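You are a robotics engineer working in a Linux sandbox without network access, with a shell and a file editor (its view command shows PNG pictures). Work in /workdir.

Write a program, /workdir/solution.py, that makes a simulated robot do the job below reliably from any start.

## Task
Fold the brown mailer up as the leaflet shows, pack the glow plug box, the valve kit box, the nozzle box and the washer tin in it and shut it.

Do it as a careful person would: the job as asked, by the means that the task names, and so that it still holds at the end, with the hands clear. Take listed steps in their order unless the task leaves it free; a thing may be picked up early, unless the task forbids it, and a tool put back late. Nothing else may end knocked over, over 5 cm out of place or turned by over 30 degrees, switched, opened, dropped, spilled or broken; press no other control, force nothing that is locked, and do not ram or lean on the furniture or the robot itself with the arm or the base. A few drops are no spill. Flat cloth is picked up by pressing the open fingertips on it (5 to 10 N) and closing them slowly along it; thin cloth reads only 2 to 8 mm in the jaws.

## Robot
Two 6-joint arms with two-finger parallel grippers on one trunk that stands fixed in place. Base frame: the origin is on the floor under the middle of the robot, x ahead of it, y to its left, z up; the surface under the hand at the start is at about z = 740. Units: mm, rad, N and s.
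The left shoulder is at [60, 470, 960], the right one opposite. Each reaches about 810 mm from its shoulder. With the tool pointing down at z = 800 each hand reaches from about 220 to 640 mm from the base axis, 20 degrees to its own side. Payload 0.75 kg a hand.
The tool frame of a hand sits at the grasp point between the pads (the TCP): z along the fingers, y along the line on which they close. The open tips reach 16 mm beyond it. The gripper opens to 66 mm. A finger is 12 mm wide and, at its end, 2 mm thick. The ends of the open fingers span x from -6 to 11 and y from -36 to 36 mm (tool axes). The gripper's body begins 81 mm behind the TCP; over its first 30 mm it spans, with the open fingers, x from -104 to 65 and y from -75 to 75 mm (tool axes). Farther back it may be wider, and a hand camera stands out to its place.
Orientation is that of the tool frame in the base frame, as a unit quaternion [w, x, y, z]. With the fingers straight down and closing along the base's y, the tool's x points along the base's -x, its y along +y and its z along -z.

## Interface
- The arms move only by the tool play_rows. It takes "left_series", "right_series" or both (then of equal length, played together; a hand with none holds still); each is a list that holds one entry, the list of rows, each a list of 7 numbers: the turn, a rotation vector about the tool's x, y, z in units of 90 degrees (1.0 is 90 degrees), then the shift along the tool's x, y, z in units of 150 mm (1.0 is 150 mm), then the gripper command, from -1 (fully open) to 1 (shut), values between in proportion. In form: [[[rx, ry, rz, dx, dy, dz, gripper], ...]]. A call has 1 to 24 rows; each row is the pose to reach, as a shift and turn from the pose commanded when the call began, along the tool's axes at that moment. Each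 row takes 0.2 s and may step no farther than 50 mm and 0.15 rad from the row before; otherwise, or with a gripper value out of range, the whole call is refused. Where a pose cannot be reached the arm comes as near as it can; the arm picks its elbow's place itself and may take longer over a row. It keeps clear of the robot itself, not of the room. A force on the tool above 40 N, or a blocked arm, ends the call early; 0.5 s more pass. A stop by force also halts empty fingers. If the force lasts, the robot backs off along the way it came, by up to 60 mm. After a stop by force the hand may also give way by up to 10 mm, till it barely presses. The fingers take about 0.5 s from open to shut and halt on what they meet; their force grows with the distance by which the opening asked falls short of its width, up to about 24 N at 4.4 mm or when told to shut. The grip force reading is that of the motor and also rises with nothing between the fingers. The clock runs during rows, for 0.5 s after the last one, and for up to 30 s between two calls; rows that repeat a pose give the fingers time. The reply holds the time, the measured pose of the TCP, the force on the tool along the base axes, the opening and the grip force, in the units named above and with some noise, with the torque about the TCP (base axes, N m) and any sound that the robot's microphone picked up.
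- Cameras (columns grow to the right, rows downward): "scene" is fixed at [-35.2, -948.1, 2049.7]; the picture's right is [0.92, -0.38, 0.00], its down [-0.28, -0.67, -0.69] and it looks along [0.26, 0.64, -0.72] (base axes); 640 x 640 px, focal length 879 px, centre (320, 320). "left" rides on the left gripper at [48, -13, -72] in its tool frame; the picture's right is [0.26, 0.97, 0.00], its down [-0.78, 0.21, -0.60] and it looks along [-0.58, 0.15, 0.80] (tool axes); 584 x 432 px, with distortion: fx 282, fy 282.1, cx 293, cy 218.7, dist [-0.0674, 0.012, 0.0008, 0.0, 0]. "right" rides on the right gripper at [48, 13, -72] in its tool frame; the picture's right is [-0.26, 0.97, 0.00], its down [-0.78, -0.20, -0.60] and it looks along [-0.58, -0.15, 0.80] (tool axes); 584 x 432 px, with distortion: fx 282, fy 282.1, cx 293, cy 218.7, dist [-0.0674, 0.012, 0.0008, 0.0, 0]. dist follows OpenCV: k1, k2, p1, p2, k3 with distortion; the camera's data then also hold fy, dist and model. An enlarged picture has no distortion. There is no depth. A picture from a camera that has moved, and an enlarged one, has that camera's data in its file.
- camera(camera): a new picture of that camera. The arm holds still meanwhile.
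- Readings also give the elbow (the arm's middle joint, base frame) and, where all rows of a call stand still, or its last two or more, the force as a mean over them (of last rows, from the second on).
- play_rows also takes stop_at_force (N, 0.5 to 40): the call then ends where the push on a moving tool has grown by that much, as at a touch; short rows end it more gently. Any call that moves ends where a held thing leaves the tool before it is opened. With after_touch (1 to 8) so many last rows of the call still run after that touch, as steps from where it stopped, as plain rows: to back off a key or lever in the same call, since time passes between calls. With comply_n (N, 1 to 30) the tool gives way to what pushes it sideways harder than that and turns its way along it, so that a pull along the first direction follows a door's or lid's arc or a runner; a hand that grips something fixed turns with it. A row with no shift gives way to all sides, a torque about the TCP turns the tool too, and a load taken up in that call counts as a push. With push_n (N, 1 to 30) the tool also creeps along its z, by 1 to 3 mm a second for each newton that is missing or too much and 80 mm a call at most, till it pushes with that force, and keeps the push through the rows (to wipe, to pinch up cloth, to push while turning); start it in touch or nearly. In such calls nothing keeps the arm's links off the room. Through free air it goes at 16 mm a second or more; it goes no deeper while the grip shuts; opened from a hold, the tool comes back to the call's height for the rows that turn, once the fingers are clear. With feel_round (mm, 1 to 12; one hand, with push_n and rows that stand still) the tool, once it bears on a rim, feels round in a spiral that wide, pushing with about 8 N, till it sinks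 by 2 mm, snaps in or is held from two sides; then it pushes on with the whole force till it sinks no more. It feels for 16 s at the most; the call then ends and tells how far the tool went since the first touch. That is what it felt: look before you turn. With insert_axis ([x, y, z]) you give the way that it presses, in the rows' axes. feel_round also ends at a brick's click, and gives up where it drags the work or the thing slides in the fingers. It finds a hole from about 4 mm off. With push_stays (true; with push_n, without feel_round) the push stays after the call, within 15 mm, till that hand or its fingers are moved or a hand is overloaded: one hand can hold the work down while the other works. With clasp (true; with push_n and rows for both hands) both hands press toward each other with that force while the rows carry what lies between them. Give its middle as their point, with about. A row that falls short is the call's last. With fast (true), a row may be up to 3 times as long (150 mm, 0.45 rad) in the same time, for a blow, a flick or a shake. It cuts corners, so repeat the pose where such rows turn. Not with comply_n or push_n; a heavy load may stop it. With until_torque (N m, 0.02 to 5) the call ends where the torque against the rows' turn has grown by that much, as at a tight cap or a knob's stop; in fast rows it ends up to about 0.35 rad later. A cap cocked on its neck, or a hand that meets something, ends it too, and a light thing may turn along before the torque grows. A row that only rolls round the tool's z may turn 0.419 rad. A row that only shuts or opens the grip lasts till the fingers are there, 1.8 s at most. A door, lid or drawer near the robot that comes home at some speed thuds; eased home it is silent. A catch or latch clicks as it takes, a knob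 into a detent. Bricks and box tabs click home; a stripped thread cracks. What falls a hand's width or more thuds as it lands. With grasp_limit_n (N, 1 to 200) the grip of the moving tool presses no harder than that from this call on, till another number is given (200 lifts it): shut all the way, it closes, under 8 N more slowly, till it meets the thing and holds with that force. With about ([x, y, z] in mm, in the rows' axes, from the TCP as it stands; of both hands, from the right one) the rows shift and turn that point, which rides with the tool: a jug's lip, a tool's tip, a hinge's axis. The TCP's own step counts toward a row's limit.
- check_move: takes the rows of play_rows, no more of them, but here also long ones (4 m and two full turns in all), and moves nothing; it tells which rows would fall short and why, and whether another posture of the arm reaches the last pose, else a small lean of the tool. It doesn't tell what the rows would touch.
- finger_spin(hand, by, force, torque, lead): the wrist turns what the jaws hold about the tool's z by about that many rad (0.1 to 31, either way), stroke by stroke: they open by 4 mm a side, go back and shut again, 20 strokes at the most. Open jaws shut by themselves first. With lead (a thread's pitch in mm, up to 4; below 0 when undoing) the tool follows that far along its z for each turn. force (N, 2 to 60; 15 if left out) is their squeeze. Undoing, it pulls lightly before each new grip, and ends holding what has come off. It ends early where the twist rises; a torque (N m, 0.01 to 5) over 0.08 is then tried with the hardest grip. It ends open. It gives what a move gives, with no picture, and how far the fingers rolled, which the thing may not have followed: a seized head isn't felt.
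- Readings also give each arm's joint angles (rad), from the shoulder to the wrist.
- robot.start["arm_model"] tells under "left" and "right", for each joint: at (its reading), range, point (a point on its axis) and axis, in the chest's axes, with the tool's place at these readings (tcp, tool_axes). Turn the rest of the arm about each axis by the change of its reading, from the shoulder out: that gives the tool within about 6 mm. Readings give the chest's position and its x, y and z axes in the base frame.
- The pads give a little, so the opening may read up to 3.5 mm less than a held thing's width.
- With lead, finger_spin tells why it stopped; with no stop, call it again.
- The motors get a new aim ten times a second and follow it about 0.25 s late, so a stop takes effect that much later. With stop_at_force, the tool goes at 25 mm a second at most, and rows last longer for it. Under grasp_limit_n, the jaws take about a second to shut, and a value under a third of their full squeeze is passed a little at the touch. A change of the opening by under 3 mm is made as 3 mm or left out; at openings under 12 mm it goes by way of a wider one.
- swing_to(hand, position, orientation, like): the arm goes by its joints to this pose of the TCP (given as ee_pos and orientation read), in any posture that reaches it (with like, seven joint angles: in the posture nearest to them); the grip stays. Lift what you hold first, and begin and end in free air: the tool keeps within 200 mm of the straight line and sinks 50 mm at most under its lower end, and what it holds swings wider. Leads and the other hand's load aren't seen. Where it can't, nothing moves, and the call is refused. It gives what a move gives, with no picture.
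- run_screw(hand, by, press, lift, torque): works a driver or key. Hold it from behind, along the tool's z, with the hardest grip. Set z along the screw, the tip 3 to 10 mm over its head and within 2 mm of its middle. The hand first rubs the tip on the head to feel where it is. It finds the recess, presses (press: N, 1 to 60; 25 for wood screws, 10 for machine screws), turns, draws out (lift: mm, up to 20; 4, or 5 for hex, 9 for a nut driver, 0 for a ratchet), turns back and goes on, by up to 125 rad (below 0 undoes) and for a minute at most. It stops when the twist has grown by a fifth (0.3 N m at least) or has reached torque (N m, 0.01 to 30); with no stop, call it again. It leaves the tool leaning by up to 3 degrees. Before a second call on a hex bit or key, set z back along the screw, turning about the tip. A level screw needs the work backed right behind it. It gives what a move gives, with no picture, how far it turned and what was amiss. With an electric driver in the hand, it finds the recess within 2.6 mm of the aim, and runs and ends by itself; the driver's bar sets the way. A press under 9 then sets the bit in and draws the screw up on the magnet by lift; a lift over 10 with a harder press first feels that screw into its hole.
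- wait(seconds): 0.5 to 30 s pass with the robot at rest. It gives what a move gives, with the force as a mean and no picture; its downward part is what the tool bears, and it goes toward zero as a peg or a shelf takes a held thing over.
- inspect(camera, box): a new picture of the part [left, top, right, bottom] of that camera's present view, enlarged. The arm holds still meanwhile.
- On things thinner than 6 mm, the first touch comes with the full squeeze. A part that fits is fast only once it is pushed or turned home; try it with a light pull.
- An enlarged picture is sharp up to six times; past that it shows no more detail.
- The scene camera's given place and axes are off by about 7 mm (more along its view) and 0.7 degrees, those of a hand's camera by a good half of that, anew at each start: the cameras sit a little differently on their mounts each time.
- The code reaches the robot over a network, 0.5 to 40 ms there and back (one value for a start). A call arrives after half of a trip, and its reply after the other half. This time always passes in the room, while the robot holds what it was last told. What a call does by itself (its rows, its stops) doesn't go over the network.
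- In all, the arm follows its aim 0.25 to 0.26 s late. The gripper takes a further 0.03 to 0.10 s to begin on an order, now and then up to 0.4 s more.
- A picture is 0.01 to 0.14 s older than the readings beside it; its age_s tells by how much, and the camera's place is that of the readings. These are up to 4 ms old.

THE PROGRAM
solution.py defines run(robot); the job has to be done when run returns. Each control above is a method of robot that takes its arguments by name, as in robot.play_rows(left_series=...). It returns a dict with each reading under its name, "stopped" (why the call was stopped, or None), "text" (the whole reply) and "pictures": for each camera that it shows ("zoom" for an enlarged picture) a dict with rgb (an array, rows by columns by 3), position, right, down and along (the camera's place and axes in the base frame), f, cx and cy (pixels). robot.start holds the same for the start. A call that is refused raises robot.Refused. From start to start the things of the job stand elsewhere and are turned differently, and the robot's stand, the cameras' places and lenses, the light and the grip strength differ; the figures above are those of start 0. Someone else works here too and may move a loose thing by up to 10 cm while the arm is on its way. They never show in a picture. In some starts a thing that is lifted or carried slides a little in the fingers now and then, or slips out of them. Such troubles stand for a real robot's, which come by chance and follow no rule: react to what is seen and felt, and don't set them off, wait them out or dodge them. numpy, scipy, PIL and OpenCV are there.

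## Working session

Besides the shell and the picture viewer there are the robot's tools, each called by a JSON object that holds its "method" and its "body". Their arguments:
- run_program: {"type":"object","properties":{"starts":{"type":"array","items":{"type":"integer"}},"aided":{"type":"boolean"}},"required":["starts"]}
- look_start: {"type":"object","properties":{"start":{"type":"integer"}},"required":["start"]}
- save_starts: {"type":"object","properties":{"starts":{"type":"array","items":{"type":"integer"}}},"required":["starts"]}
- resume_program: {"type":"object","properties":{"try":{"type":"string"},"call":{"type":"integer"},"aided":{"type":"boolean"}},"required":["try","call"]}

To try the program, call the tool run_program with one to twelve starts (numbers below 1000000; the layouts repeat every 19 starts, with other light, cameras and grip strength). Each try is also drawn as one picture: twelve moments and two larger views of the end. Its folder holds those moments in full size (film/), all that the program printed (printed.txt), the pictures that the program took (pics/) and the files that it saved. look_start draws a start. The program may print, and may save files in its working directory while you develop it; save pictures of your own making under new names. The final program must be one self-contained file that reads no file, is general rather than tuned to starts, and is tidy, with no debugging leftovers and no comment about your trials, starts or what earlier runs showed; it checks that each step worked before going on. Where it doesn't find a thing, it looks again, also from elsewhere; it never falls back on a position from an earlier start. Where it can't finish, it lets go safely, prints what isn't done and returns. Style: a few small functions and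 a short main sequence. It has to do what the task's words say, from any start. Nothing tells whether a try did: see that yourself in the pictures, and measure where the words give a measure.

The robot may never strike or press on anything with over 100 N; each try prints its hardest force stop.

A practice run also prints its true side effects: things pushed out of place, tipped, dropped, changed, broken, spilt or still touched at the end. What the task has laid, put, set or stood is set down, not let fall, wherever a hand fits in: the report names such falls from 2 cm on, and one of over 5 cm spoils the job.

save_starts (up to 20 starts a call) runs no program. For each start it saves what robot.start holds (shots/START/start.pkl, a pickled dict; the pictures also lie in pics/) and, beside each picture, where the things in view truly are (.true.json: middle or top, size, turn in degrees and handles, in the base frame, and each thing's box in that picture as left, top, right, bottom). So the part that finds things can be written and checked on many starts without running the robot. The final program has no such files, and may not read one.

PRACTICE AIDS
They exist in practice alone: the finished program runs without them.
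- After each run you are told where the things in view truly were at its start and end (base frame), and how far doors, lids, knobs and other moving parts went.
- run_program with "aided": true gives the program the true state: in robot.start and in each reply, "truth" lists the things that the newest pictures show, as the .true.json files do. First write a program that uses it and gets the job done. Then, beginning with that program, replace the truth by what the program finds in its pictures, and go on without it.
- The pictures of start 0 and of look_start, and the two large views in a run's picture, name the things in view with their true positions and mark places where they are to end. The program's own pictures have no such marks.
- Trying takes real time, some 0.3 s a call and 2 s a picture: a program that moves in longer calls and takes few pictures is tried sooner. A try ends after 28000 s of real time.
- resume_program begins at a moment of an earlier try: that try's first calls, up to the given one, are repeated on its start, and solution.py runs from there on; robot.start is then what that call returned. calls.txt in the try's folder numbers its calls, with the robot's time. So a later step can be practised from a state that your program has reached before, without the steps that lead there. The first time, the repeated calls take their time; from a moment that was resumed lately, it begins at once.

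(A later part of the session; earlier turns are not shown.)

```bash
cd /workdir/dev; wc -l *.py *.sh; cat base.py job.py plan.py
```

```text
    24 a2.py
    27 a3.py
    24 a4.py
    29 a5.py
    27 a6.py
   187 base.py
   111 dbg.py
    36 e1.py
    20 e10.py
    21 e11.py
    39 e12.py
    29 e2.py
    20 e3.py
    20 e4.py
    17 e5.py
    24 e6.py
    27 e7.py
    25 e8.py
    31 e9.py
    56 fake.py
   226 fold.py
   150 job.py
    26 kin0.py
    88 lib0.py
     9 m1.py
    11 m10.py
     9 m11.py
    20 m2.py
     9 m3.py
    12 m4.py
    14 m5.py
     4 m6.py
     8 m7.py
    11 m8.py
    12 m9.py
    15 maps.py
    18 maps2.py
    17 mont.py
    18 off.py
   225 old_fold.py
     7 ov.py
    16 pack.py
   112 plan.py
    28 reh.py
   247 see.py
     4 t1.py
    19 t2.py
    18 t3.py
    30 t4.py
     6 t5.py
    30 t6.py
    12 t7.py
    67 vis0.py
     2 fk.sh
     2 l2.sh
     2 l3.sh
     2 lg.sh
     6 mk.sh
  2306 total
import re
from itertools import product

import cv2
import numpy as np
from scipy import ndimage
from scipy.optimize import least_squares
from scipy.spatial import cKDTree
from scipy.spatial.distance import cdist
from scipy.spatial.transform import Rotation, Slerp

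TABLE = 740.0
TIP = np.array([3.0, 0.0, 15.5])
UP = np.array([0.0, 0.0, 1.0])
FINGER = np.array([[x, y, z] for z, xs, ys in ((0, (-6, 6), (0, 2.5)), (-70, (-28, 28), (0, 26))) for x in xs for y in ys], float)
DOWN = np.diag([-1.0, 1.0, -1.0])
GIVE = np.array([10.0, 3.35, 3.0, 15.0, 12.0, 70.0]) * 1e-3


class Failed(Exception):
    """A step that could not be done."""


def vec(*a):
    return np.array(a, float)


def turn(v):
    return Rotation.from_rotvec(v).as_matrix()


def rotvec(R):
    return Rotation.from_matrix(R).as_rotvec()


def Rz(deg):
    c, s = np.cos(np.radians(deg)), np.sin(np.radians(deg))
    return np.array([[c, -s, 0], [s, c, 0], [0, 0, 1]])


def Rx(deg):
    return Rz(deg)[[2, 0, 1]][:, [2, 0, 1]]


def Ry(deg):
    return Rz(deg)[[1, 2, 0]][:, [1, 2, 0]]


def cross(a, b):
    return a[..., [1, 2, 0]] * b[..., [2, 0, 1]] - a[..., [2, 0, 1]] * b[..., [1, 2, 0]]


class Arm:
    """One arm. Poses are those of the point between the fingertips, corrected by the joints' zero errors."""

    def __init__(self, name, start):
        model, six = start["arm_model"][name], [0, 1, 3, 4, 5, 6]
        chest = vec(*start["chest position"])
        self.name, self.side = name, 1 if name == "left" else -1
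        self.q0, self.limits = np.array(model["at"])[six], np.array(model["range"])[six]
        self.points, axes = np.array(model["point"])[six] + chest, np.array(model["axis"], float)[six]
        self.axes = axes / np.linalg.norm(axes, axis=1)[:, None]
        self.R0 = Rotation.from_matrix(np.array(model["tool_axes"]).T).as_matrix()
        self.p0 = np.array(model["tcp"]) + chest + self.R0 @ TIP
        self.zero, self.offset, self.lean, self.load = np.zeros(6), np.zeros(3), np.zeros(6), np.zeros(3)
        tip, _, _, (_, shoulder, elbow, _, wrist, _) = self.chain(np.zeros(6))
        upper = elbow - shoulder
        self.wrist, self.links = tip - wrist, (np.linalg.norm(upper), np.linalg.norm(wrist - elbow), np.arctan2(upper[0], upper[2]))
        self.read(start)
        self.resync()
        view = View(start["pictures"][name])
        self.mount = self.lens = (self.R0.T @ (view.p - self.p0), self.R0.T @ view.R)

    def read(self, reply):
        R = Rotation.from_quat(np.roll(reply[self.name + "_orientation"], -1)).as_matrix()
        self.reply, self.tcp, self.opening = reply, (vec(*reply[self.name + "_ee_pos"]), R), reply[self.name + "_opening"]
        self.raw = self.solve(self.tcp[0] + R @ TIP + self.offset, R, np.delete(reply[self.name + "_joint angles"], 2))[0]

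    def resync(self):
        self.cmd, self.aim, self.load, self.gap = self.tcp, self.q, np.zeros(3), self.opening

    @property
    def q(self):
        return self.raw + self.zero

    @property
    def pose(self):
        return self.chain(self.q)[:2]

    def chain(self, q):
        """Tip position, tool axes, joint axes and joint points."""
        R, t, axes, points = np.eye(3), np.zeros(3), [], []
        for E, axis, point in zip(turn(self.axes * (q - self.q0)[:, None]), self.axes, self.points):
            axes.append(R @ axis)
            points.append(R @ point + t)
            t, R = t + R @ (point - E @ point), R @ E
        return R @ self.p0 + t + self.offset, R @ self.R0, np.array(axes), np.array(points) + self.offset

    def eye(self, q):
        """Place and axes of the hand's camera."""
        p, R = self.chain(q)[:2]
        return p + R @ self.lens[0], R @ self.lens[1]

    def solve(self, p, R, q=None):
        """Joint angles for a pose or for many, with the wrist bent as in q, and the least room (rad) that they leave."""
        (x, y, z), (upper, fore, crook) = (p - R @ self.wrist - self.points[1] - self.offset).T, self.links
        bend, s = (x * x + y * y + z * z - upper ** 2 - fore ** 2) / (2 * upper * fore), 1 if q is None or q[4] >= 0 else -1
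        bearing, elbow = np.arctan2(y, x), np.arccos(np.clip(bend, -1, 1))
        rise = np.arctan2(np.hypot(x, y), z) - np.arctan2(fore * np.sin(elbow), upper + fore * np.cos(elbow))
        M = (turn(np.multiply.outer(-rise - elbow, (0, 1, 0))) @ turn(np.multiply.outer(-bearing, UP)) @ R).T
        q = vec(-self.side * bearing, rise - crook, elbow + crook, -self.side * np.arctan2(s * M[2, 1], s * M[2, 0]),
                s * np.arccos(np.clip(M[2, 2], -1, 1)), -self.side * np.arctan2(s * M[1, 2], -s * M[0, 2])).T
        return q, np.minimum(np.minimum(q - self.limits[:, 0], self.limits[:, 1] - q).min(-1), elbow - 0.2 + np.minimum(0, 1 - bend))

    def order(self, q, load):
        """The TCP pose to command so that the sagging, sticking joints end at q and press with load."""
        p, R, axes, points = self.chain(q)
        weight = lambda at, kg: -9.81e-3 * kg * cross(axes, at - points)[:, 2]
        torque = (weight((points[1] + points[2]) / 2, 0.8) * vec(0, 1, 0, 0, 0, 0)
                  + weight((points[2] + points[4]) / 2, 0.75) * vec(0, 1, 1, 0, 0, 0)
                  + weight(p - R @ vec(13, 0, 130), 0.9) - cross(axes, p - points) @ load / 1000)
        sag = GIVE * torque + vec(0, -0.0037, 0, 0, -0.001, 0)
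        friction = vec(4.6, 3 + 1.25 * abs(torque[1]), 7.6, 2, 2, 5) * 1e-3
        p, R = self.chain(q - self.zero - sag + friction * self.lean)[:2]
        return p - R @ TIP - self.offset, R


class Rig:
    """Both arms and the calls that move them."""

    def __init__(self, robot):
        self.robot, self.heard = robot, ""
        self.left, self.right = self.arms = [Arm(name, robot.start) for name in ("left", "right")]

    def take(self, reply):
        for arm in self.arms:
            arm.read(reply)
        self.heard += reply["text"]
        return reply

    def trace(self, arm, ways, step, q=None):
        """Joint angles, opening and load for each row along waypoints (position, axes, opening, load)."""
        q = arm.aim if q is None else q
        (p, R), gap, load, rows = arm.chain(q)[:2], arm.gap, arm.load, []
        for way in ways:
            p1, R1, gap1, load1 = [b if a is None else a for a, b in zip((*way, *[None] * 4), (p, R, gap, load))]
            d = rotvec(R.T @ R1)
            n = int(max(1, np.ceil(np.linalg.norm(p1 - p) / step), np.ceil(np.linalg.norm(d) / min(0.11, step / 90)),
                        np.ceil(np.linalg.norm(load1 - load) / 8)))
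            for f in np.arange(1, n + 1) / n:
                before, (q, room) = q, arm.solve(p + (p1 - p) * f, R @ turn(d * f), q)
                if room < 0.03 or np.abs(q - before).max() > 0.8:
                    raise Failed(f"the {arm.name} hand cannot reach {np.round(p1)}")
                rows.append((q, gap + (gap1 - gap) * f, load + (load1 - load) * f))
            p, R, gap, load = p1, R1, gap1, load1
        return rows

    def play(self, arm, rows, **options):
        """Runs rows of joint angles, opening and load. Tells whether they all ran."""
        while rows:
            (p0, R0), out = arm.cmd, []
            for q, arm.gap, arm.load in rows[:24]:
                arm.lean, arm.aim = np.clip(arm.lean + (q - arm.aim) / 0.002, -1, 1), q
                p, R = arm.cmd = arm.order(q, arm.load)
                out.append(np.r_[rotvec(R0.T @ R) / (np.pi / 2), R0.T @ (p - p0) / 150, np.clip(1 - arm.gap / 33, -1, 1)].tolist())
            reply = self.take(self.robot.play_rows(**{arm.name + "_series": [out]}, **options))
            let_slip = re.search(r"row (\d+).*left the tool", reply["stopped"] or "")
            if reply["stopped"] or "out of reach" in reply["text"]:
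                arm.resync()
                if not let_slip:
                    return False
            rows = rows[max(1, int(let_slip[1]) - 1) if let_slip else 24:]
        return True

    def move(self, arm, *ways, step=30, rest=0, **options):
        rows = self.trace(arm, ways, step)
        return self.play(arm, rows + rows[-1:] * rest, **options)

    def swing(self, arm, p, R, like=None):
        """Goes by the joints to a pose in free air."""
        q, room = arm.solve(p, R, like)
        if room < 0.03:
            raise Failed(f"the {arm.name} hand cannot reach {np.round(p)}")
        arm.lean, arm.aim, arm.load = np.sign(q - arm.q), q, np.zeros(3)
        p, R = arm.cmd = arm.order(q, arm.load)
        self.take(self.robot.swing_to(hand=arm.name, position=p.tolist(), like=np.insert(q, 2, 0).tolist(),
                                      orientation=np.roll(Rotation.from_matrix(R).as_quat(), 1).tolist()))


def hand(lean=0.0, toward=0.0, spin=0.0):
    """Tool axes: the body leans toward a bearing and, unleaned, the camera's side faces the bearing spin."""
    return turn(Rz(toward) @ vec(0, np.radians(lean), 0)) @ Rz(spin + 180) @ DOWN


class Job(Rig):
    """The robot with what it knows of the mailer."""

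    def __init__(self, robot):
        super().__init__(robot)
        self.mailer, self.arm = None, self.left

    def picture(self, arm):
        view = View(self.robot.camera(camera=arm.name)["pictures"][arm.name])
        R = view.R @ arm.mount[1].T
        arm.raw = arm.solve(view.p - R @ arm.mount[0] + arm.offset, R, arm.raw)[0]
        view.p, view.R = arm.eye(arm.q)
        view.hide_fingers(*arm.pose, arm.opening)
        return view

    def station(self, arm, target, R, distance):
        """The tip's place from which the camera has the target a little above the middle of its picture."""
        return target - R @ (arm.mount[0] + distance * arm.mount[1] @ vec(0, -0.17, 0.985))


def park(job, arm):
    job.swing(arm, vec(300, arm.side * 440, 1020), hand(0, 0, 180))


def find_mailer(job):
    for arm in job.arms:
        park(job, arm)
    for _ in range(3):
        view = View(job.robot.camera(camera="scene")["pictures"]["scene"])
        rough = search(view, Mailer(None, None), (420, 100), 400, np.arange(-180, 180, 4.0))
        mailer, quality = fit(view, rough, {}, (8, 5, 3, 2), (30, 30, 0.1, 0.012, 0.012, 0.1))
        if quality > 0.45:
            job.mailer = Mailer(mailer.p, Rz(mailer.bearing))
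            return
    raise Failed("the flat mailer was not found")


def solve_zeros(arm, sights, first):
    """Fits the joints' zero errors and the mailer's place to the sights."""
    def model(x):
        return Mailer(first.p + vec(*x[6:8], 0) * 50, Rz(x[8] * 10) @ first.R, first.angles)

    def misses(x):
        mailer, out = model(x), [x]
        for raw, p, R in sights:
            p1, R1 = arm.eye(raw + x[:6] * 0.05)
            out += [(p1 + R1 @ p - mailer.at(50, 0)) / 0.8, rotvec(R1 @ R @ mailer.R.T) / 0.004]
        return np.concatenate(out)

    x = least_squares(misses, np.zeros(9), loss="soft_l1", f_scale=2).x
    arm.zero = x[:6] * 0.05
    return model(x), np.abs(misses(x)[9:]).max()


def outlooks(job, arm, count):
    """Joint angles from which the hand's camera sees the blank, as unlike each other as they can be."""
    found, target = [], job.mailer.at(50, 0)
    for lean, toward, spin, distance in product((0, 20, 38), range(0, 360, 45), range(0, 360, 20), (290, 380)):
        R = hand(lean, toward, spin)
        p = job.station(arm, target, R, distance)
        (q, room), body = arm.solve(p, R), p + BODY[::9] @ R.T
        if room > 0.15 and q[4] > 0.3 and p[2] > TABLE + 125 and 230 < body[:, 0].min() and body[:, 0].max() < target[0] + 170:
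            found.append((q, distance))
    chosen = []
    while found and len(chosen) < count:
        chosen.append(max(found, key=lambda f: min([np.linalg.norm(f[0] - q) for q in chosen or [arm.q]]) / f[1])[0])
    return sorted(chosen, key=lambda q: q[5])


def calibrate(job, arm):
    """Learns the arm's errors from pictures of the flat blank taken in several postures."""
    sights, views = [], []
    for q in outlooks(job, arm, 7):
        job.swing(arm, *arm.chain(q)[:2], q)
        view = job.picture(arm)
        views.append((view, arm.raw))
        rough = search(view, job.mailer, job.mailer.p, 140, job.mailer.bearing + np.arange(-12, 13, 1.5))
        for reaches in ((24, 16, 10, 6, 4, 3, 2), (40, 30, 24, 16, 10, 6, 4, 3, 2)):
            seen, quality = fit(view, rough, {}, reaches, (20, 20, 15, 0.06, 0.06, 0.06))
            overlay(view, seen, '%03d' % job.robot.n)
            if quality > QMIN[0]:
                sights.append((arm.raw, view.R.T @ (seen.at(50, 0) - view.p), view.R.T @ seen.R))
                if len(sights) > 2:
                    fit_lens(arm, [v.picture for v, _ in views])
                job.mailer, worst = solve_zeros(arm, sights, job.mailer)
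                log('cal', round(quality, 2), job.mailer.p, round(job.mailer.bearing, 1), round(worst, 1), arm.zero*1000)
                break
        else: log('miss', round(quality, 2))
    arm.aim = arm.q
    park(job, arm)
    for view, raw in views:
        view.p, view.R = arm.eye(raw + arm.zero)
    return [view for view, _ in views]


class Bench:
    """A map of the table round the flat blank: its near edge, how far each spot is from other things, and how high these may be."""

    def __init__(self, views, mailer):
        self.corner, seen, green, wood = mailer.p[:2] - 500, 1e-3, 0, 0
        for view in views:
            uv, middle = view.chart(mailer.p, 500, 4), view.chart(mailer.p, 50, 4)
            card = np.median(sample(view.rgb, middle)[sample(view.free, middle) > 0.99], 0)
            (r, g, b), free = np.log(sample(view.rgb, uv) / card + 1e-3).transpose(2, 0, 1), sample(view.free, uv) > 0.99
            seen = seen + free
            green = green + (free & (np.abs(g - r - 0.45) < 0.2) & (np.abs(b - g) < 0.15) & (g > -1.2))
            wood = wood + (free & (np.abs(g - r) < 0.12) & (np.abs(b - g) < 0.13) & (np.abs(g + 0.3) < 0.45))
        blank, green = np.zeros(seen.shape, "u1"), ndimage.binary_opening(green / seen > 0.5)
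        for _, _, _, outline in PANELS.values():
            cv2.fillConvexPoly(blank, np.round([(mailer.at(*p)[:2] - self.corner)[::-1] / 4 for p in outline]).astype("i4"), 1)
        near = ndimage.distance_transform_edt(1 - blank)
        bare = largest(ndimage.binary_fill_holes(ndimage.binary_closing(green | (blank > 0), iterations=3)))
        spots = np.argwhere(bare & green) * 4 + self.corner
        self.inward = min((Rz(a)[:2, 0] for a in np.arange(-40, 40, 0.5)), key=lambda n: np.ptp(np.percentile(spots @ n, [0.3, 4])))
        self.edge = np.percentile(spots @ self.inward, 0.3)
        things = ~bare & (self.support(np.indices(bare.shape).transpose(1, 2, 0) * 4 + self.corner) > 8)
        self.clear = 4 * (ndimage.distance_transform_edt(~things) - ndimage.distance_transform_edt(things))
        self.board = largest(ndimage.binary_opening(things & (wood / seen > 0.5) & (near < 40), iterations=2))
        self.height = np.where(ndimage.distance_transform_edt(~self.board) < 25, np.clip(-1.5 * self.clear, 12, 34), np.clip(25 - 1.3 * self.clear, 42, 110))

    def support(self, P):
        """How far in from the table's near edge points lie."""
        return P[..., :2] @ self.inward - self.edge

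    def read(self, grid, P):
        i = np.round((P[..., :2] - self.corner) / 4).astype(int).clip(0, len(grid) - 1)
        return grid[i[..., 0], i[..., 1]]

    def headroom(self, P):
        """How far points lie from the table, the things on it and the robot's stand."""
        z = P[..., 2] - TABLE
        return np.min([z, np.maximum(P[..., 0] - 190, z - 92), np.maximum(self.read(self.clear, P), z - self.read(self.height, P))], 0)


def get_ready(job):
    """Finds the blank, learns both arms' errors and maps the table."""
    find_mailer(job)
    views, place = calibrate(job, job.right), job.mailer.p
    more = calibrate(job, job.left)
    job.right.offset = job.mailer.p - place
    for view in views:
        view.p = view.p + job.right.offset
    job.bench = Bench(views + more, job.mailer)


def block(near, far, step):
    """Points on a tapered block given by two rectangles (z, x from, x to, y from, y to)."""
    points = []
    for f in np.linspace(0, 1, int(abs(far[0] - near[0]) / step) + 2):
        z, x0, x1, y0, y1 = vec(*near) * (1 - f) + vec(*far) * f
        xs, ys = (np.linspace(a, b, int((b - a) / step) + 2) for a, b in ((x0, x1), (y0, y1)))
        points += [(x, y, z) for x in xs for y in ys if (f in (0, 1)) + (x in (x0, x1)) + (y in (y0, y1)) > 1]
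    return np.array(points)


JAW = np.vstack([block((0, -5, 5, 0, 2.4), (-62, -28, 20, 5, 27), 4.5), block((-68, -30, 25, 5, 27), (-88, -22, 17, 5, 27), 12)])
BODY = np.vstack([block((z0, *span), (z1, *span), 16) for z0, z1, *span in (
    (-88, -115, -22, 17, -75, 75), (-87, -108, 30, 61, -25, 25), (-113, -265, -40, 25, -30, 30), (-112, -153, -115, -50, -24, 24))])
HANDS = np.array([hand(lean, toward, spin) for lean in (0, 14, 28, 40, 50, 62, 75) for toward in range(0, 360 if lean else 1, 20 if lean > 20 else 45)
                  for spin in range(0, 360, 15)])


def jaws(gap):
    return np.vstack([(JAW + vec(0, gap / 2, 0)) * (1, s, 1) for s in (1, -1)])


def placed(points, p, R):
    return np.asarray(p)[..., None, :] + points @ np.swapaxes(R, -1, -2)


def off_panel(name, R, t, P):
    """How far points lie beyond a panel's outline, and how far inward of its middle plane."""
    outline, L = PANELS[name][3], ((P - t) @ R).astype("f4")
    side = np.roll(outline, -1, 0) - outline
    out = side[:, ::-1] * (1, -1) / np.linalg.norm(side, axis=1)[:, None]
    return np.max([L[..., 0] * x + L[..., 1] * y - d for (x, y), d in zip(out.tolist(), (outline * out).sum(1).tolist())], 0), L[..., 2] - 1.5


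def crowding(job, arm, p, R, gap, mailer, touched=(), berth=5, every=1):
    """A cost for each pose that grows as the hand nears the room's things, the other hand and panels it is not to touch."""
    body, fingers = placed(BODY[::every], p, R), placed(jaws(gap)[::2 * every - 1], p, R)
    other = job.right if arm is job.left else job.left
    rival = cKDTree(placed(np.vstack([BODY, jaws(other.opening)[::4]]), *other.pose))
    clear = [(job.bench.headroom(body).min(-1) - 4) / 18, job.bench.headroom(fingers).min(-1) / berth + 1.2 * (berth < 6),
             rival.query(np.concatenate([body[..., ::3, :], fingers[..., ::12, :]], -2), distance_upper_bound=45)[0].min(-1) / 30 - 0.5]
    for name, E, t in zip(NAMES, *mailer.frames()):
        if E[2, 2] < 0.99 or (E @ PANELS[name][1] + t)[2] > TABLE + 12:
            for P, room in [(body, max(18, berth))] + [(fingers, berth)] * (name not in touched):
                beyond, inward = off_panel(name, E, t, P)
                clear.append((np.hypot(beyond.clip(0), inward).min(-1) - room / 3) / room * 1.5)
    CLEAR[:] = clear
    return 4 * (1 - np.min(clear, 0).clip(-1, 1)) ** 2


def strain(q, room):
    """A cost that grows as the arm nears the limits of its joints or a straight wrist."""
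    bend = q[..., 4]
    return np.max([0.2 * (bend < 0), 1 - room / 0.5, 1 - abs(bend) / 0.7, 99 * ((room < 0.08) | (abs(bend) < 0.2))], 0)


def choose(job, arm, build, options, touched=()):
    """The option that suits the arm best, with the joint angles it begins at. Each option begins with its own cost."""
    best = (6, None, None)
    for (own, *option), bend in product(sorted(options), (1, -1)):
        if own >= best[0]:
            break
        ways, mailers = build(*option)
        solved = [arm.solve(p, R, np.full(6, bend)) for p, R, *_ in ways]
        cost = own + max(strain(*s) for s in solved) + 9 * (np.abs(np.diff([q for q, _ in solved], axis=0)) > 1.3).any()
        if cost < best[0] and (cost := cost + max(crowding(job, arm, *w[:3], m, touched) for w, m in zip(ways, mailers))) < best[0]:
            best = (cost, option, solved[0][0])
    log('choose', round(best[0], 2), best[1])
    if best[0] > 4: explain(job, arm, build, ([best[1]] if best[1] else []) + [o[1:] for o in sorted(options)[:2]], touched)
    if best[1] is None:
        raise Failed(f"the {arm.name} hand has no way to get there")
    return best[1:]


def thread(job, arm, stages, touched=()):
    """Picks one of HANDS for each stage (positions, own costs, opening, mailer), so that the arm passes easily through them all."""
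    total, before, picks = np.zeros(1), None, []
    for p, own, gap, mailer in stages:
        q, room = map(np.concatenate, zip(*[arm.solve(p, HANDS, np.full(6, bend)) for bend in (1, -1)]))
        cost = np.tile(own, 2) + strain(q, room)
        index = np.flatnonzero(cost < cost.min() + 6)
        q, cost, index = q[index], cost[index], index % len(HANDS)
        once, again = np.unique(index, return_inverse=True)
        cost += crowding(job, arm, p[once], HANDS[once], gap, mailer, touched, 5, 3)[again]
        step = np.zeros((len(q), 1)) if before is None else cdist(q, before, "sqeuclidean")
        step = total + 0.6 * step + 0.6 * step ** 2
        picks.append((index, step.argmin(1), q, cost))
        total, before = cost + step.min(1), q
    k, chosen = total.argmin(), []
    for index, back, q, cost in picks[::-1]:
        chosen.insert(0, (HANDS[index[k]], q[k], cost[k]))
        k = back[k]
    log('thread', round(total.min(), 2), [(round(float(c[2]), 1), *leaning(job, c[0])) for c in chosen])
    return total.min() / len(stages), [c[0] for c in chosen], chosen[0][1]


def go(job, arm, q):
    """Takes the hand to joint angles above the work, by the lowest clear way."""
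    def path(a, b, step):
        n = int(np.abs(b - a) @ vec(18, 18, 13, 8, 8, 8) / step) + 1
        return [a + (b - a) * k / n for k in range(1, n + 1)]

    def crowded(lift):
        raised = [arm.aim - lift, q - lift]
        p, R = map(np.array, zip(*[arm.chain(a)[:2] for a in path(arm.aim, raised[0], 1) + path(*raised, 1.5) + path(raised[1], q, 1)]))
        return crowding(job, arm, p, R, 66, job.mailer, (), 25).sum() + lift[1]

    lift = min((vec(0, a, -a * b, 0, 0, 0) for a, b in ((0, 0), (0.12, 0), (0.25, 0), (0.4, 0), (0.3, 0.5), (0.55, 0.5))), key=crowded)
    rows = lambda a, b, gap=66: [(x, gap, np.zeros(3)) for x in path(a, b, 1)]
    log('go', lift[1:3], round(crowded(lift), 1))
    job.play(arm, rows(arm.aim, arm.aim - lift, arm.gap) + rows(arm.aim - lift, q - lift) + rows(q - lift, q) + 2 * rows(q, q))
```

```bash
cd /workdir/dev; cat fold.py pack.py m11.py mk.sh fk.sh lg.sh
```

```text
def look(job, arm=None):
    view = job.picture(arm or job.arm)
    doubts = {name: 6 for name, angle in job.mailer.angles.items() if angle > 3}
    m, quality = fit(view, job.mailer, doubts, (24, 16, 10, 6, 4, 3, 2), (5, 5, 2, 0.008, 0.008, 0.02))
    log('look', round(quality, 2), view.matched[1].sum(), job.mailer.R.T @ (m.p - job.mailer.p), round(m.bearing - job.mailer.bearing, 1), *['%s=%.0f' % (ABBR(k), m.angles[k]) for k in doubts])
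    overlay(view, m, '%03d' % job.robot.n)
    if quality > 0.5:
        job.mailer = m
    if 'scene' in DEBUG: cam(job, 'scene')


def lever(job, name, spots):
    """With one fingertip pressed down behind the crease and the other at the panel's edge, the hand rolls and raises the panel."""
    def pose(place, roll, gap=66, up=0, press=0, squeeze=0, out=0):
        (spot, spin, pitch), (p, R) = place, job.mailer.bent({name: 0}).frame(name)
        axes = Ry(-roll) @ Rx(pitch) @ Rz(spin) @ DOWN
        tip = vec(out - back, spot, 1.5 + up + abs(pitch) / 12) + gap / 2 * np.sign(axes[0, 1]) * axes[:, 1] * (1, -1, 1)
        return p + R @ (tip + fix), R @ axes, gap - squeeze, -press * UP

    def build(most, *place):
        return ([pose(place, 0, up=60)] + [pose(place, roll, gap, 4 * (roll < 0)) for roll in (-7, most / 2, most)],
                [job.mailer.bent({name: start + most * k / 2}) for k in (0, 0, 1, 2)])

    def tips():
        (p, R), (crease, axes) = arm.pose, job.mailer.bent({name: 0}).frame(name)
        return sorted(((p + s * arm.opening / 2 * R[:, 1] - crease) @ axes for s in (1, -1)), key=lambda tip: tip[0])

    def touch(roll, up, out):
        job.move(arm, (None, None, None, np.zeros(3)), *[pose(place, roll, 66, up + z, press, out=out) for z, press in ((5, 0), (0, 0), (0, 9))], step=4, rest=1)
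        return tips()

    arm, start, fix, level = job.arm, job.mailer.angles[name], np.zeros(3), 0.5
    span = width(name) * np.cos(np.radians(start)) + start / 40
    back = min(12, 62 - span - start / 12)
    gap = back + span
    options = [((50 - most + abs(skew) + abs(pitch) / 2) / 10, most, spot, spin + skew, pitch)
               for most, spot, spin, skew, pitch in product((50, 44, 38), spots, (90, -90), (0, -10, 10), (0, -8, 8, -16, 16))]
    (most, *place), like = choose(job, arm, build, options, [name])
    go(job, arm, arm.solve(*pose(place, -2, up=25 + start)[:2], like)[0])
    look(job)
    job.move(arm, pose(place, 0, up=10, out=6))
    table = touch(-7, 5, 6)[1][2] if start < 4 else None
    for _ in range(3):
        miss = touch(5, 0, 0)[0][0] + back
        if abs(miss) < 1.3 + start / 20:
            break
        fix[0] -= miss
    job.move(arm, pose(place, 3, press=24), pose(place, level, press=24), step=4, rest=1)
    for _ in range(3 * (start < 4)):
        height = tips()[1][2] - table; log('lifter', np.array([miss, level, height]))
        if 0.2 < height < 1.3:
            break
        level += 0.75 - height
        job.move(arm, pose(place, level, press=24), rest=1)
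    job.move(arm, pose(place, level, gap, 0, 24, 7), step=2, rest=3, grasp_limit_n=8); dbg(job, 'shut')
    job.move(arm, *[pose(place, roll, gap, 0, 24, 7) for roll in np.linspace(0, most, 13)[1:]], step=8, rest=2); dbg(job, 'peak')
    job.move(arm, pose(place, most / 2, gap, 0, 12), pose(place, most / 2, press=6), rest=1, step=10, grasp_limit_n=200)
    job.move(arm, pose(place, most / 4), pose(place, 0, up=8), pose(place, 0, up=62))


def press(job, arm, spot, lean, force, touched=()):
    """Presses the shut fingers down on a spot of the mailer, if it can be with the hand leaning that far toward the mailer's left."""
    def point(R, up):
        return job.mailer.at(*spot) + np.multiply.outer(up + np.abs(R[..., 2, :]) @ (5, 2.4, 0), UP)

    own = (1 + HANDS[..., 2] @ job.mailer.R @ Rx(-lean)[:, 2]) * (2 if lean else 8)
    _, (_, R), like = thread(job, arm, [(point(HANDS, up), own, 0, job.mailer) for up in (80, 0)], touched)
    go(job, arm, like)
    look(job, arm)
    job.move(arm, (None, None, 0), (), (), (point(R, 6),), step=20)
    job.move(arm, (point(R, 0),), (None, None, 0, -force * UP), step=4, rest=2)


def let_go(job, arm):
    p, R = arm.chain(arm.aim)[:2]
    job.move(arm, (p, R, None, np.zeros(3)), (p + 3 * UP,), (p + 10 * UP,), (p + 90 * UP,))


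def steps(course, size):
    """Crease angles along a course, which gives a list of angles for each crease, at most size degrees apart."""
    keys = np.array(list(course.values()), float).T
    rows = [keys[:1]] + [np.linspace(a, b, int(np.abs(b - a).max() / size) + 2)[1:] for a, b in zip(keys, keys[1:])]
    return [dict(zip(course, row)) for row in np.vstack(rows)]


def twist(job, name, grips, course, touched=()):
    """Grips a panel by its faces and takes the creases along a course. Grips are (cost, u, v, slant in the panel's plane)."""
    def pose(angles, u, v, slant, flip, gap=0, out=0):
        p, R = job.mailer.bent(angles).frame(name)
        axes = R @ Rz(slant) @ Ry(-90) @ Rz(90 * flip)
        return p + R @ vec(u, v, 0) - out * axes[:, 2], axes, gap

    def astride(out, u, v, *rest):
        R, (p, axes) = pose(states[0], u, v, *rest)[1], job.mailer.frame(name)
        spread = (width(name) - u) * axes[:, 0] @ R[:, 1]
        return p + axes @ vec(u, v, 0) + R @ vec(0, spread / 2, out * (u - width(name) - 25)), R, abs(spread) + 26

    def build(*grip):
        return [astride(1.3, *grip), astride(0, *grip)] + [pose(s, *grip) for s in states], [job.mailer.bent(s) for s in [{}, {}] + states]

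    arm, states = job.arm, steps(course, 28)
    grip, like = choose(job, arm, build, [(*g, flip) for g in grips for flip in (1, -1)], [name, *touched])
    go(job, arm, like)
    look(job)
    job.move(arm, astride(1, *grip), astride(0, *grip), step=12)
    job.move(arm, pose(states[0], *grip, 16), step=5, rest=1)
    job.move(arm, pose(states[0], *grip), rest=3, grasp_limit_n=200); log('gripped', arm.opening)
    for part in np.array_split(steps({k: v[:-1] for k, v in course.items()}, 6), PARTS[0]):
        job.move(arm, *[pose(s, *grip) for s in part], step=10); log(np.array(list(part[-1].values())))
    job.move(arm, (), rest=5)
    job.move(arm, *[pose(s, *grip) for s in steps({k: v[-2:] for k, v in course.items()}, 9)], pose(states[-1], *grip, 30), rest=2)
    job.move(arm, pose(states[-1], *grip, 30, 100 - grip[0]))
    job.mailer = job.mailer.bent(states[-1])


def drag(job, target):
    """Slides the mailer to a place with both fingertips pressed on its base."""
    def pose(f, x, y, lean, toward, spin, up=0, press=0):
        m = between(job.mailer, target, f)
        return m.at(x, y, 3 + up + 5 * np.sin(np.radians(lean))), m.R @ hand(lean, toward, toward + spin), 66, -press * UP

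    def build(*option):
        ways = [pose(0, *option, 80)] + [pose(f, *option) for f in np.linspace(0, 1, 5)] + [pose(1, *option, 80)]
        return ways, [between(job.mailer, target, f) for f in (0, 0, 0.25, 0.5, 0.75, 1, 1)]

    arm = job.arm
    option, like = choose(job, arm, build, [(lean / 60, 0, 0, lean, toward, spin) for lean in (0, 12, 24) for toward in range(0, 360, 30) for spin in (0, 180)])
    go(job, arm, like)
    look(job)
    job.move(arm, pose(0, *option, 5))
    job.move(arm, pose(0, *option), pose(0, *option, 0, 10), step=4, rest=1)
    job.move(arm, *[pose(f, *option, 0, 10) for f in np.linspace(0, 1, 9)[1:]], step=10, rest=1)
    let_go(job, arm)
    job.mailer = target
    look(job)


def between(a, b, f):
    return Mailer(a.p + f * (b.p - a.p), turn(f * rotvec(b.R @ a.R.T)) @ a.R, a.angles)


def against(mailer, name, u, v, R):
    """Where the shut fingers touch a panel's outer face u from its crease, or else its far edge, and how steeply they meet that edge."""
    (p, axes), far = mailer.frame(name), width(name)
    x, y, z = np.moveaxis(axes.T @ R, -1, 0)
    ahead = cross(vec(0, 1, 0), z) / (np.hypot(z[..., :1], z[..., 2:]) + 1e-6)
    half = lambda way, k: abs((x * way).sum(-1, keepdims=True)) * (5 + 0.3 * k) + abs((y * way).sum(-1, keepdims=True)) * (2.4 + 0.4 * k)
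    tip, flank = (half(ahead, k) * ahead - k * z for k in (0, far - u))
    steep = np.arctan2((flank - tip)[..., 2:], (flank - tip)[..., :1]).clip(0)
    local = np.where(steep > 0, vec(far, 0, 0) - flank * (1, 0, 1), (u - tip) * (1, 0, 0) - half(UP, 0) * UP)
    return p + (local + vec(0, v, -1.5)) @ axes.T, steep[..., 0]


def sweep(job, name, spots, course, release, touched=(), dwell=3):
    """Pushes a panel's outer face along a course with the shut fingers, and eases it back to the share release of the way.

    Spots are (cost, u, v); like the creases' angles, u and v may be lists of values along the way."""
    def state(f, spot):
        now = lambda values: np.interp(f, np.linspace(0, 1, np.size(values)), np.ravel(values))
        return job.mailer.bent({k: now(v) for k, v in course.items()}), name, *map(now, spot)

    def stage(m, *spot):
        p, steep = against(m, *spot, HANDS)
        near = [off_panel(k, E, t, placed(jaws(0), p, HANDS)) for k, E, t in zip(NAMES, *m.frames()) if k in (name, *touched)]
        return p, steep + np.max([np.minimum(inward + 1.5, -beyond).max(-1) for beyond, inward in near], 0).clip(0) / 3, 0, m

    def route(own, *spot):
        cost, hands, like = thread(job, arm, [stage(*state(f, spot)) for f in keys], [name, *touched])
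        return own + cost, spot, Slerp(keys, Rotation.from_matrix(hands)), like

    def pose(f, off=0, out=0):
        R, (m, *rest) = hands(f).as_matrix(), state(f, spot)
        return against(m, *rest, R)[0] - off * m.frame(name)[1][:, 2] * (1, 1, 0) - out * R[:, 2], R, 0, -m.angles.get("press", 0) * UP

    arm, span = job.arm, sum(np.abs(np.diff(v)).sum() for v in course.values())
    keys, fine = (np.linspace(0, 1, int(span / size) + 2) for size in (28, 6))
    cost, spot, hands, like = min((route(*s) for s in spots), key=lambda r: r[0])
    if cost > 4:
        raise Failed(f"the {arm.name} hand has no way to fold the {name}")
    go(job, arm, arm.solve(*pose(0, 4, 70)[:2], like)[0])
    look(job)
    job.move(arm, pose(0, 4, 70), (), (), (), pose(0, 4), step=12)
    for part in np.array_split(fine, PARTS[0]):
        job.move(arm, *map(pose, part), step=15); dbg(job, 'sweep')
        if 'parts' in DEBUG: show(job, '')
    job.take(job.robot.wait(seconds=dwell)); dbg(job, 'peak')
    if release < 1: job.move(arm, *map(pose, fine[fine > release][::-1]), pose(release, 4), pose(release, 4, 70), step=20)


def roll_over(job, side):
    """One finger bends the inner wall over the ears while the other backs the outer wall, till the two walls are pinched together."""
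    def state(row):
        return job.mailer.bent(dict(zip(names, row)))

    def pose(row, v, pitch, flip, out=0):
        (p, R), (foot, wall) = state(row).frame(names[2]), state(row).frame(names[0])
        axes = job.mailer.R @ Rz(90 if side == "L" else -90) @ Ry(row[4]) @ Rx(pitch)
        across = axes[:, 0]
        tip = p + R @ vec(row[3], v, -1.5 + 2.4 * min(0, R[:, 2] @ across))
        gap = min(66, ((tip - foot) @ wall[:, 2] + 1.5) / max(0.01, -wall[:, 2] @ across) + row[5])
        return tip + across * gap / 2 + out * axes[:, 2], axes @ Rz(90 * flip) @ DOWN, gap

    def build(*option):
        return [pose(course[0], *option, 50)] + [pose(row, *option) for row in course], [job.mailer, *map(state, course)]

    arm, names = job.arm, [part + side for part in ("outer", "top", "inner")]
    outer, top, inner = (job.mailer.angles[name] for name in names)
    course = np.array([(outer - 6, top, inner, 36, 50, 12), (outer + 5, 62, 40, 36, 50, 9), (outer + 15, 62, 40, 36, 42, 0), (89, 62, 40, 38, 22, 0),
                       (90, 75, 58, 38, 4, 0), (90, 88, 72, 38, 0, 0), (90, 90, 86, 38, 0, 0)])
    option, like = choose(job, arm, build, [(abs(v) / 30 + abs(pitch) / 30, v, pitch, flip) for v, pitch, flip in
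                                            product((0, -12, 12), (0, -10, 10, -20, 20, -30, 30), (1, -1))], names + ["front ear" + side, "back ear" + side])
    go(job, arm, like)
    look(job)
    job.move(arm, pose(course[0], *option), step=15)
    fine = np.vstack([np.linspace(a, b, 6)[1:] for a, b in zip(course, course[1:])])
    for part in np.array_split(fine, PARTS[0]):
        job.move(arm, *[pose(row, *option) for row in part], step=10)
        if 'parts' in DEBUG: show(job, '')
    job.move(arm, (None, None, 0), rest=2); show(job, 'pinch')
    job.move(arm, (None, None, 0, -20 * UP), rest=2); show(job, 'down')
    job.move(arm, (None, None, 0, 0 * UP))
    job.move(arm, (None, None, 40), rest=2)
    job.move(arm, (*pose(course[-1], *option, 80)[:2], 66))
    job.mailer = state((90, 90, 90))


def fold_side(job, side):
    s, names = 1 if side == "L" else -1, [part + side for part in ("outer", "top", "inner")]
    course = lambda *rows: dict(zip(names, zip(*rows)))
    grips = lambda u: [(abs(slant) / 40 + abs(v) / 40, u, v, slant) for slant in (0, -12, 12, -24, 24, -36, 36) for v in (0, -15, 15)]
    for rest in (23, 35):
        lever(job, names[2], (0, -4, 4)); job.mailer.angles[names[2]] = rest
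    for ear, v in (("back ear", 16), ("front ear", -16)):
        sweep(job, ear + side, [(0, (42, 38), s * v)], {ear + side: (-12, 160)}, 0.5); job.mailer.angles[ear + side] = 88
    mark(job, 'ears' + side)
    twist(job, names[2], grips(37), course((2, 6, 62), (45, 6, 50), (92, 3, 28), (46, 2, 36)))
    twist(job, names[2], grips(-11), course((62, 0, 3), (42, 60, 0), (34, 94, 0), (64, 58, 0), (48, 48, 10)), names)
    job.mailer.angles.update(zip(names, (45, 44, 21))); mark(job, 'tw' + side)
    roll_over(job, side)
    press(job, job.arm, (0, s * 87.5, 62), 0, 24, names + ["front ear" + side, "back ear" + side]); let_go(job, job.arm)
def run(robot):
    job = begin(robot); L, Rt = job.arms; m = job.mailer; PARTS[0] = 1
    press(job, L, (0, 87.5, 62), 0, 24, ['topL', 'innerL', 'outerL', 'front earL', 'back earL']); let_go(job, L)
    job.mailer.angles.update(outerL=90, topL=81, innerL=99, front=85, back=85)
    let_go(job, Rt); park(job, Rt); m = job.mailer
    d = vec(370, 130, 740) - m.p
    twist(job, 'front', [(abs(s) / 40 + abs(v) / 80, 34, v, s) for s in (0, -15, 15) for v in (0, -30, 30)], {'front': (85,) * 4, 'turn': (0, 90, 180, 180), 'dx': (0, 0, d[0], d[0]), 'dy': (0, 40, d[1], d[1])})
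    press(job, Rt, (0, 25, 3), 45, 27); mark(job, 'turned')
    fold_side(job, 'R'); cam(job, 'scene'); mark(job, 'box')
#!/bin/bash
# mk.sh main.py [run mark]
cd /workdir/dev; cat base.py see.py job.py plan.py $(ls fold.py pack.py 2>/dev/null) dbg.py $1 > /workdir/solution.py
if [ -n "$2" ]; then d=$(ls -d /workdir/runs/$2* | head -1); python3 -c "
import json; s=json.load(open('$d/mark_$3.json')); open('/workdir/solution.py','a').write('\nSTATE = %r\n'%s); print('$(basename $d)', s['n'])"; fi
python3 -m py_compile /workdir/solution.py; rm -rf /workdir/__pycache__
#!/bin/bash
cd /workdir/dev; python3 fake.py ${1:-0}; sed -E 's/ +/ /g; s/\[ /[/g' /tmp/fk/log.txt | grep -Ev "^(\{|look|go|cal)" | cut -c1-${2:-260}
#!/bin/bash
d=$(ls -d /workdir/runs/${1:-}* | tail -1); sed -E 's/ +/ /g; s/\[ /[/g; s/\.0([ ,)])/\1/g; s/\. / /g' $d/log.txt | cut -c1-${2:-150}
```

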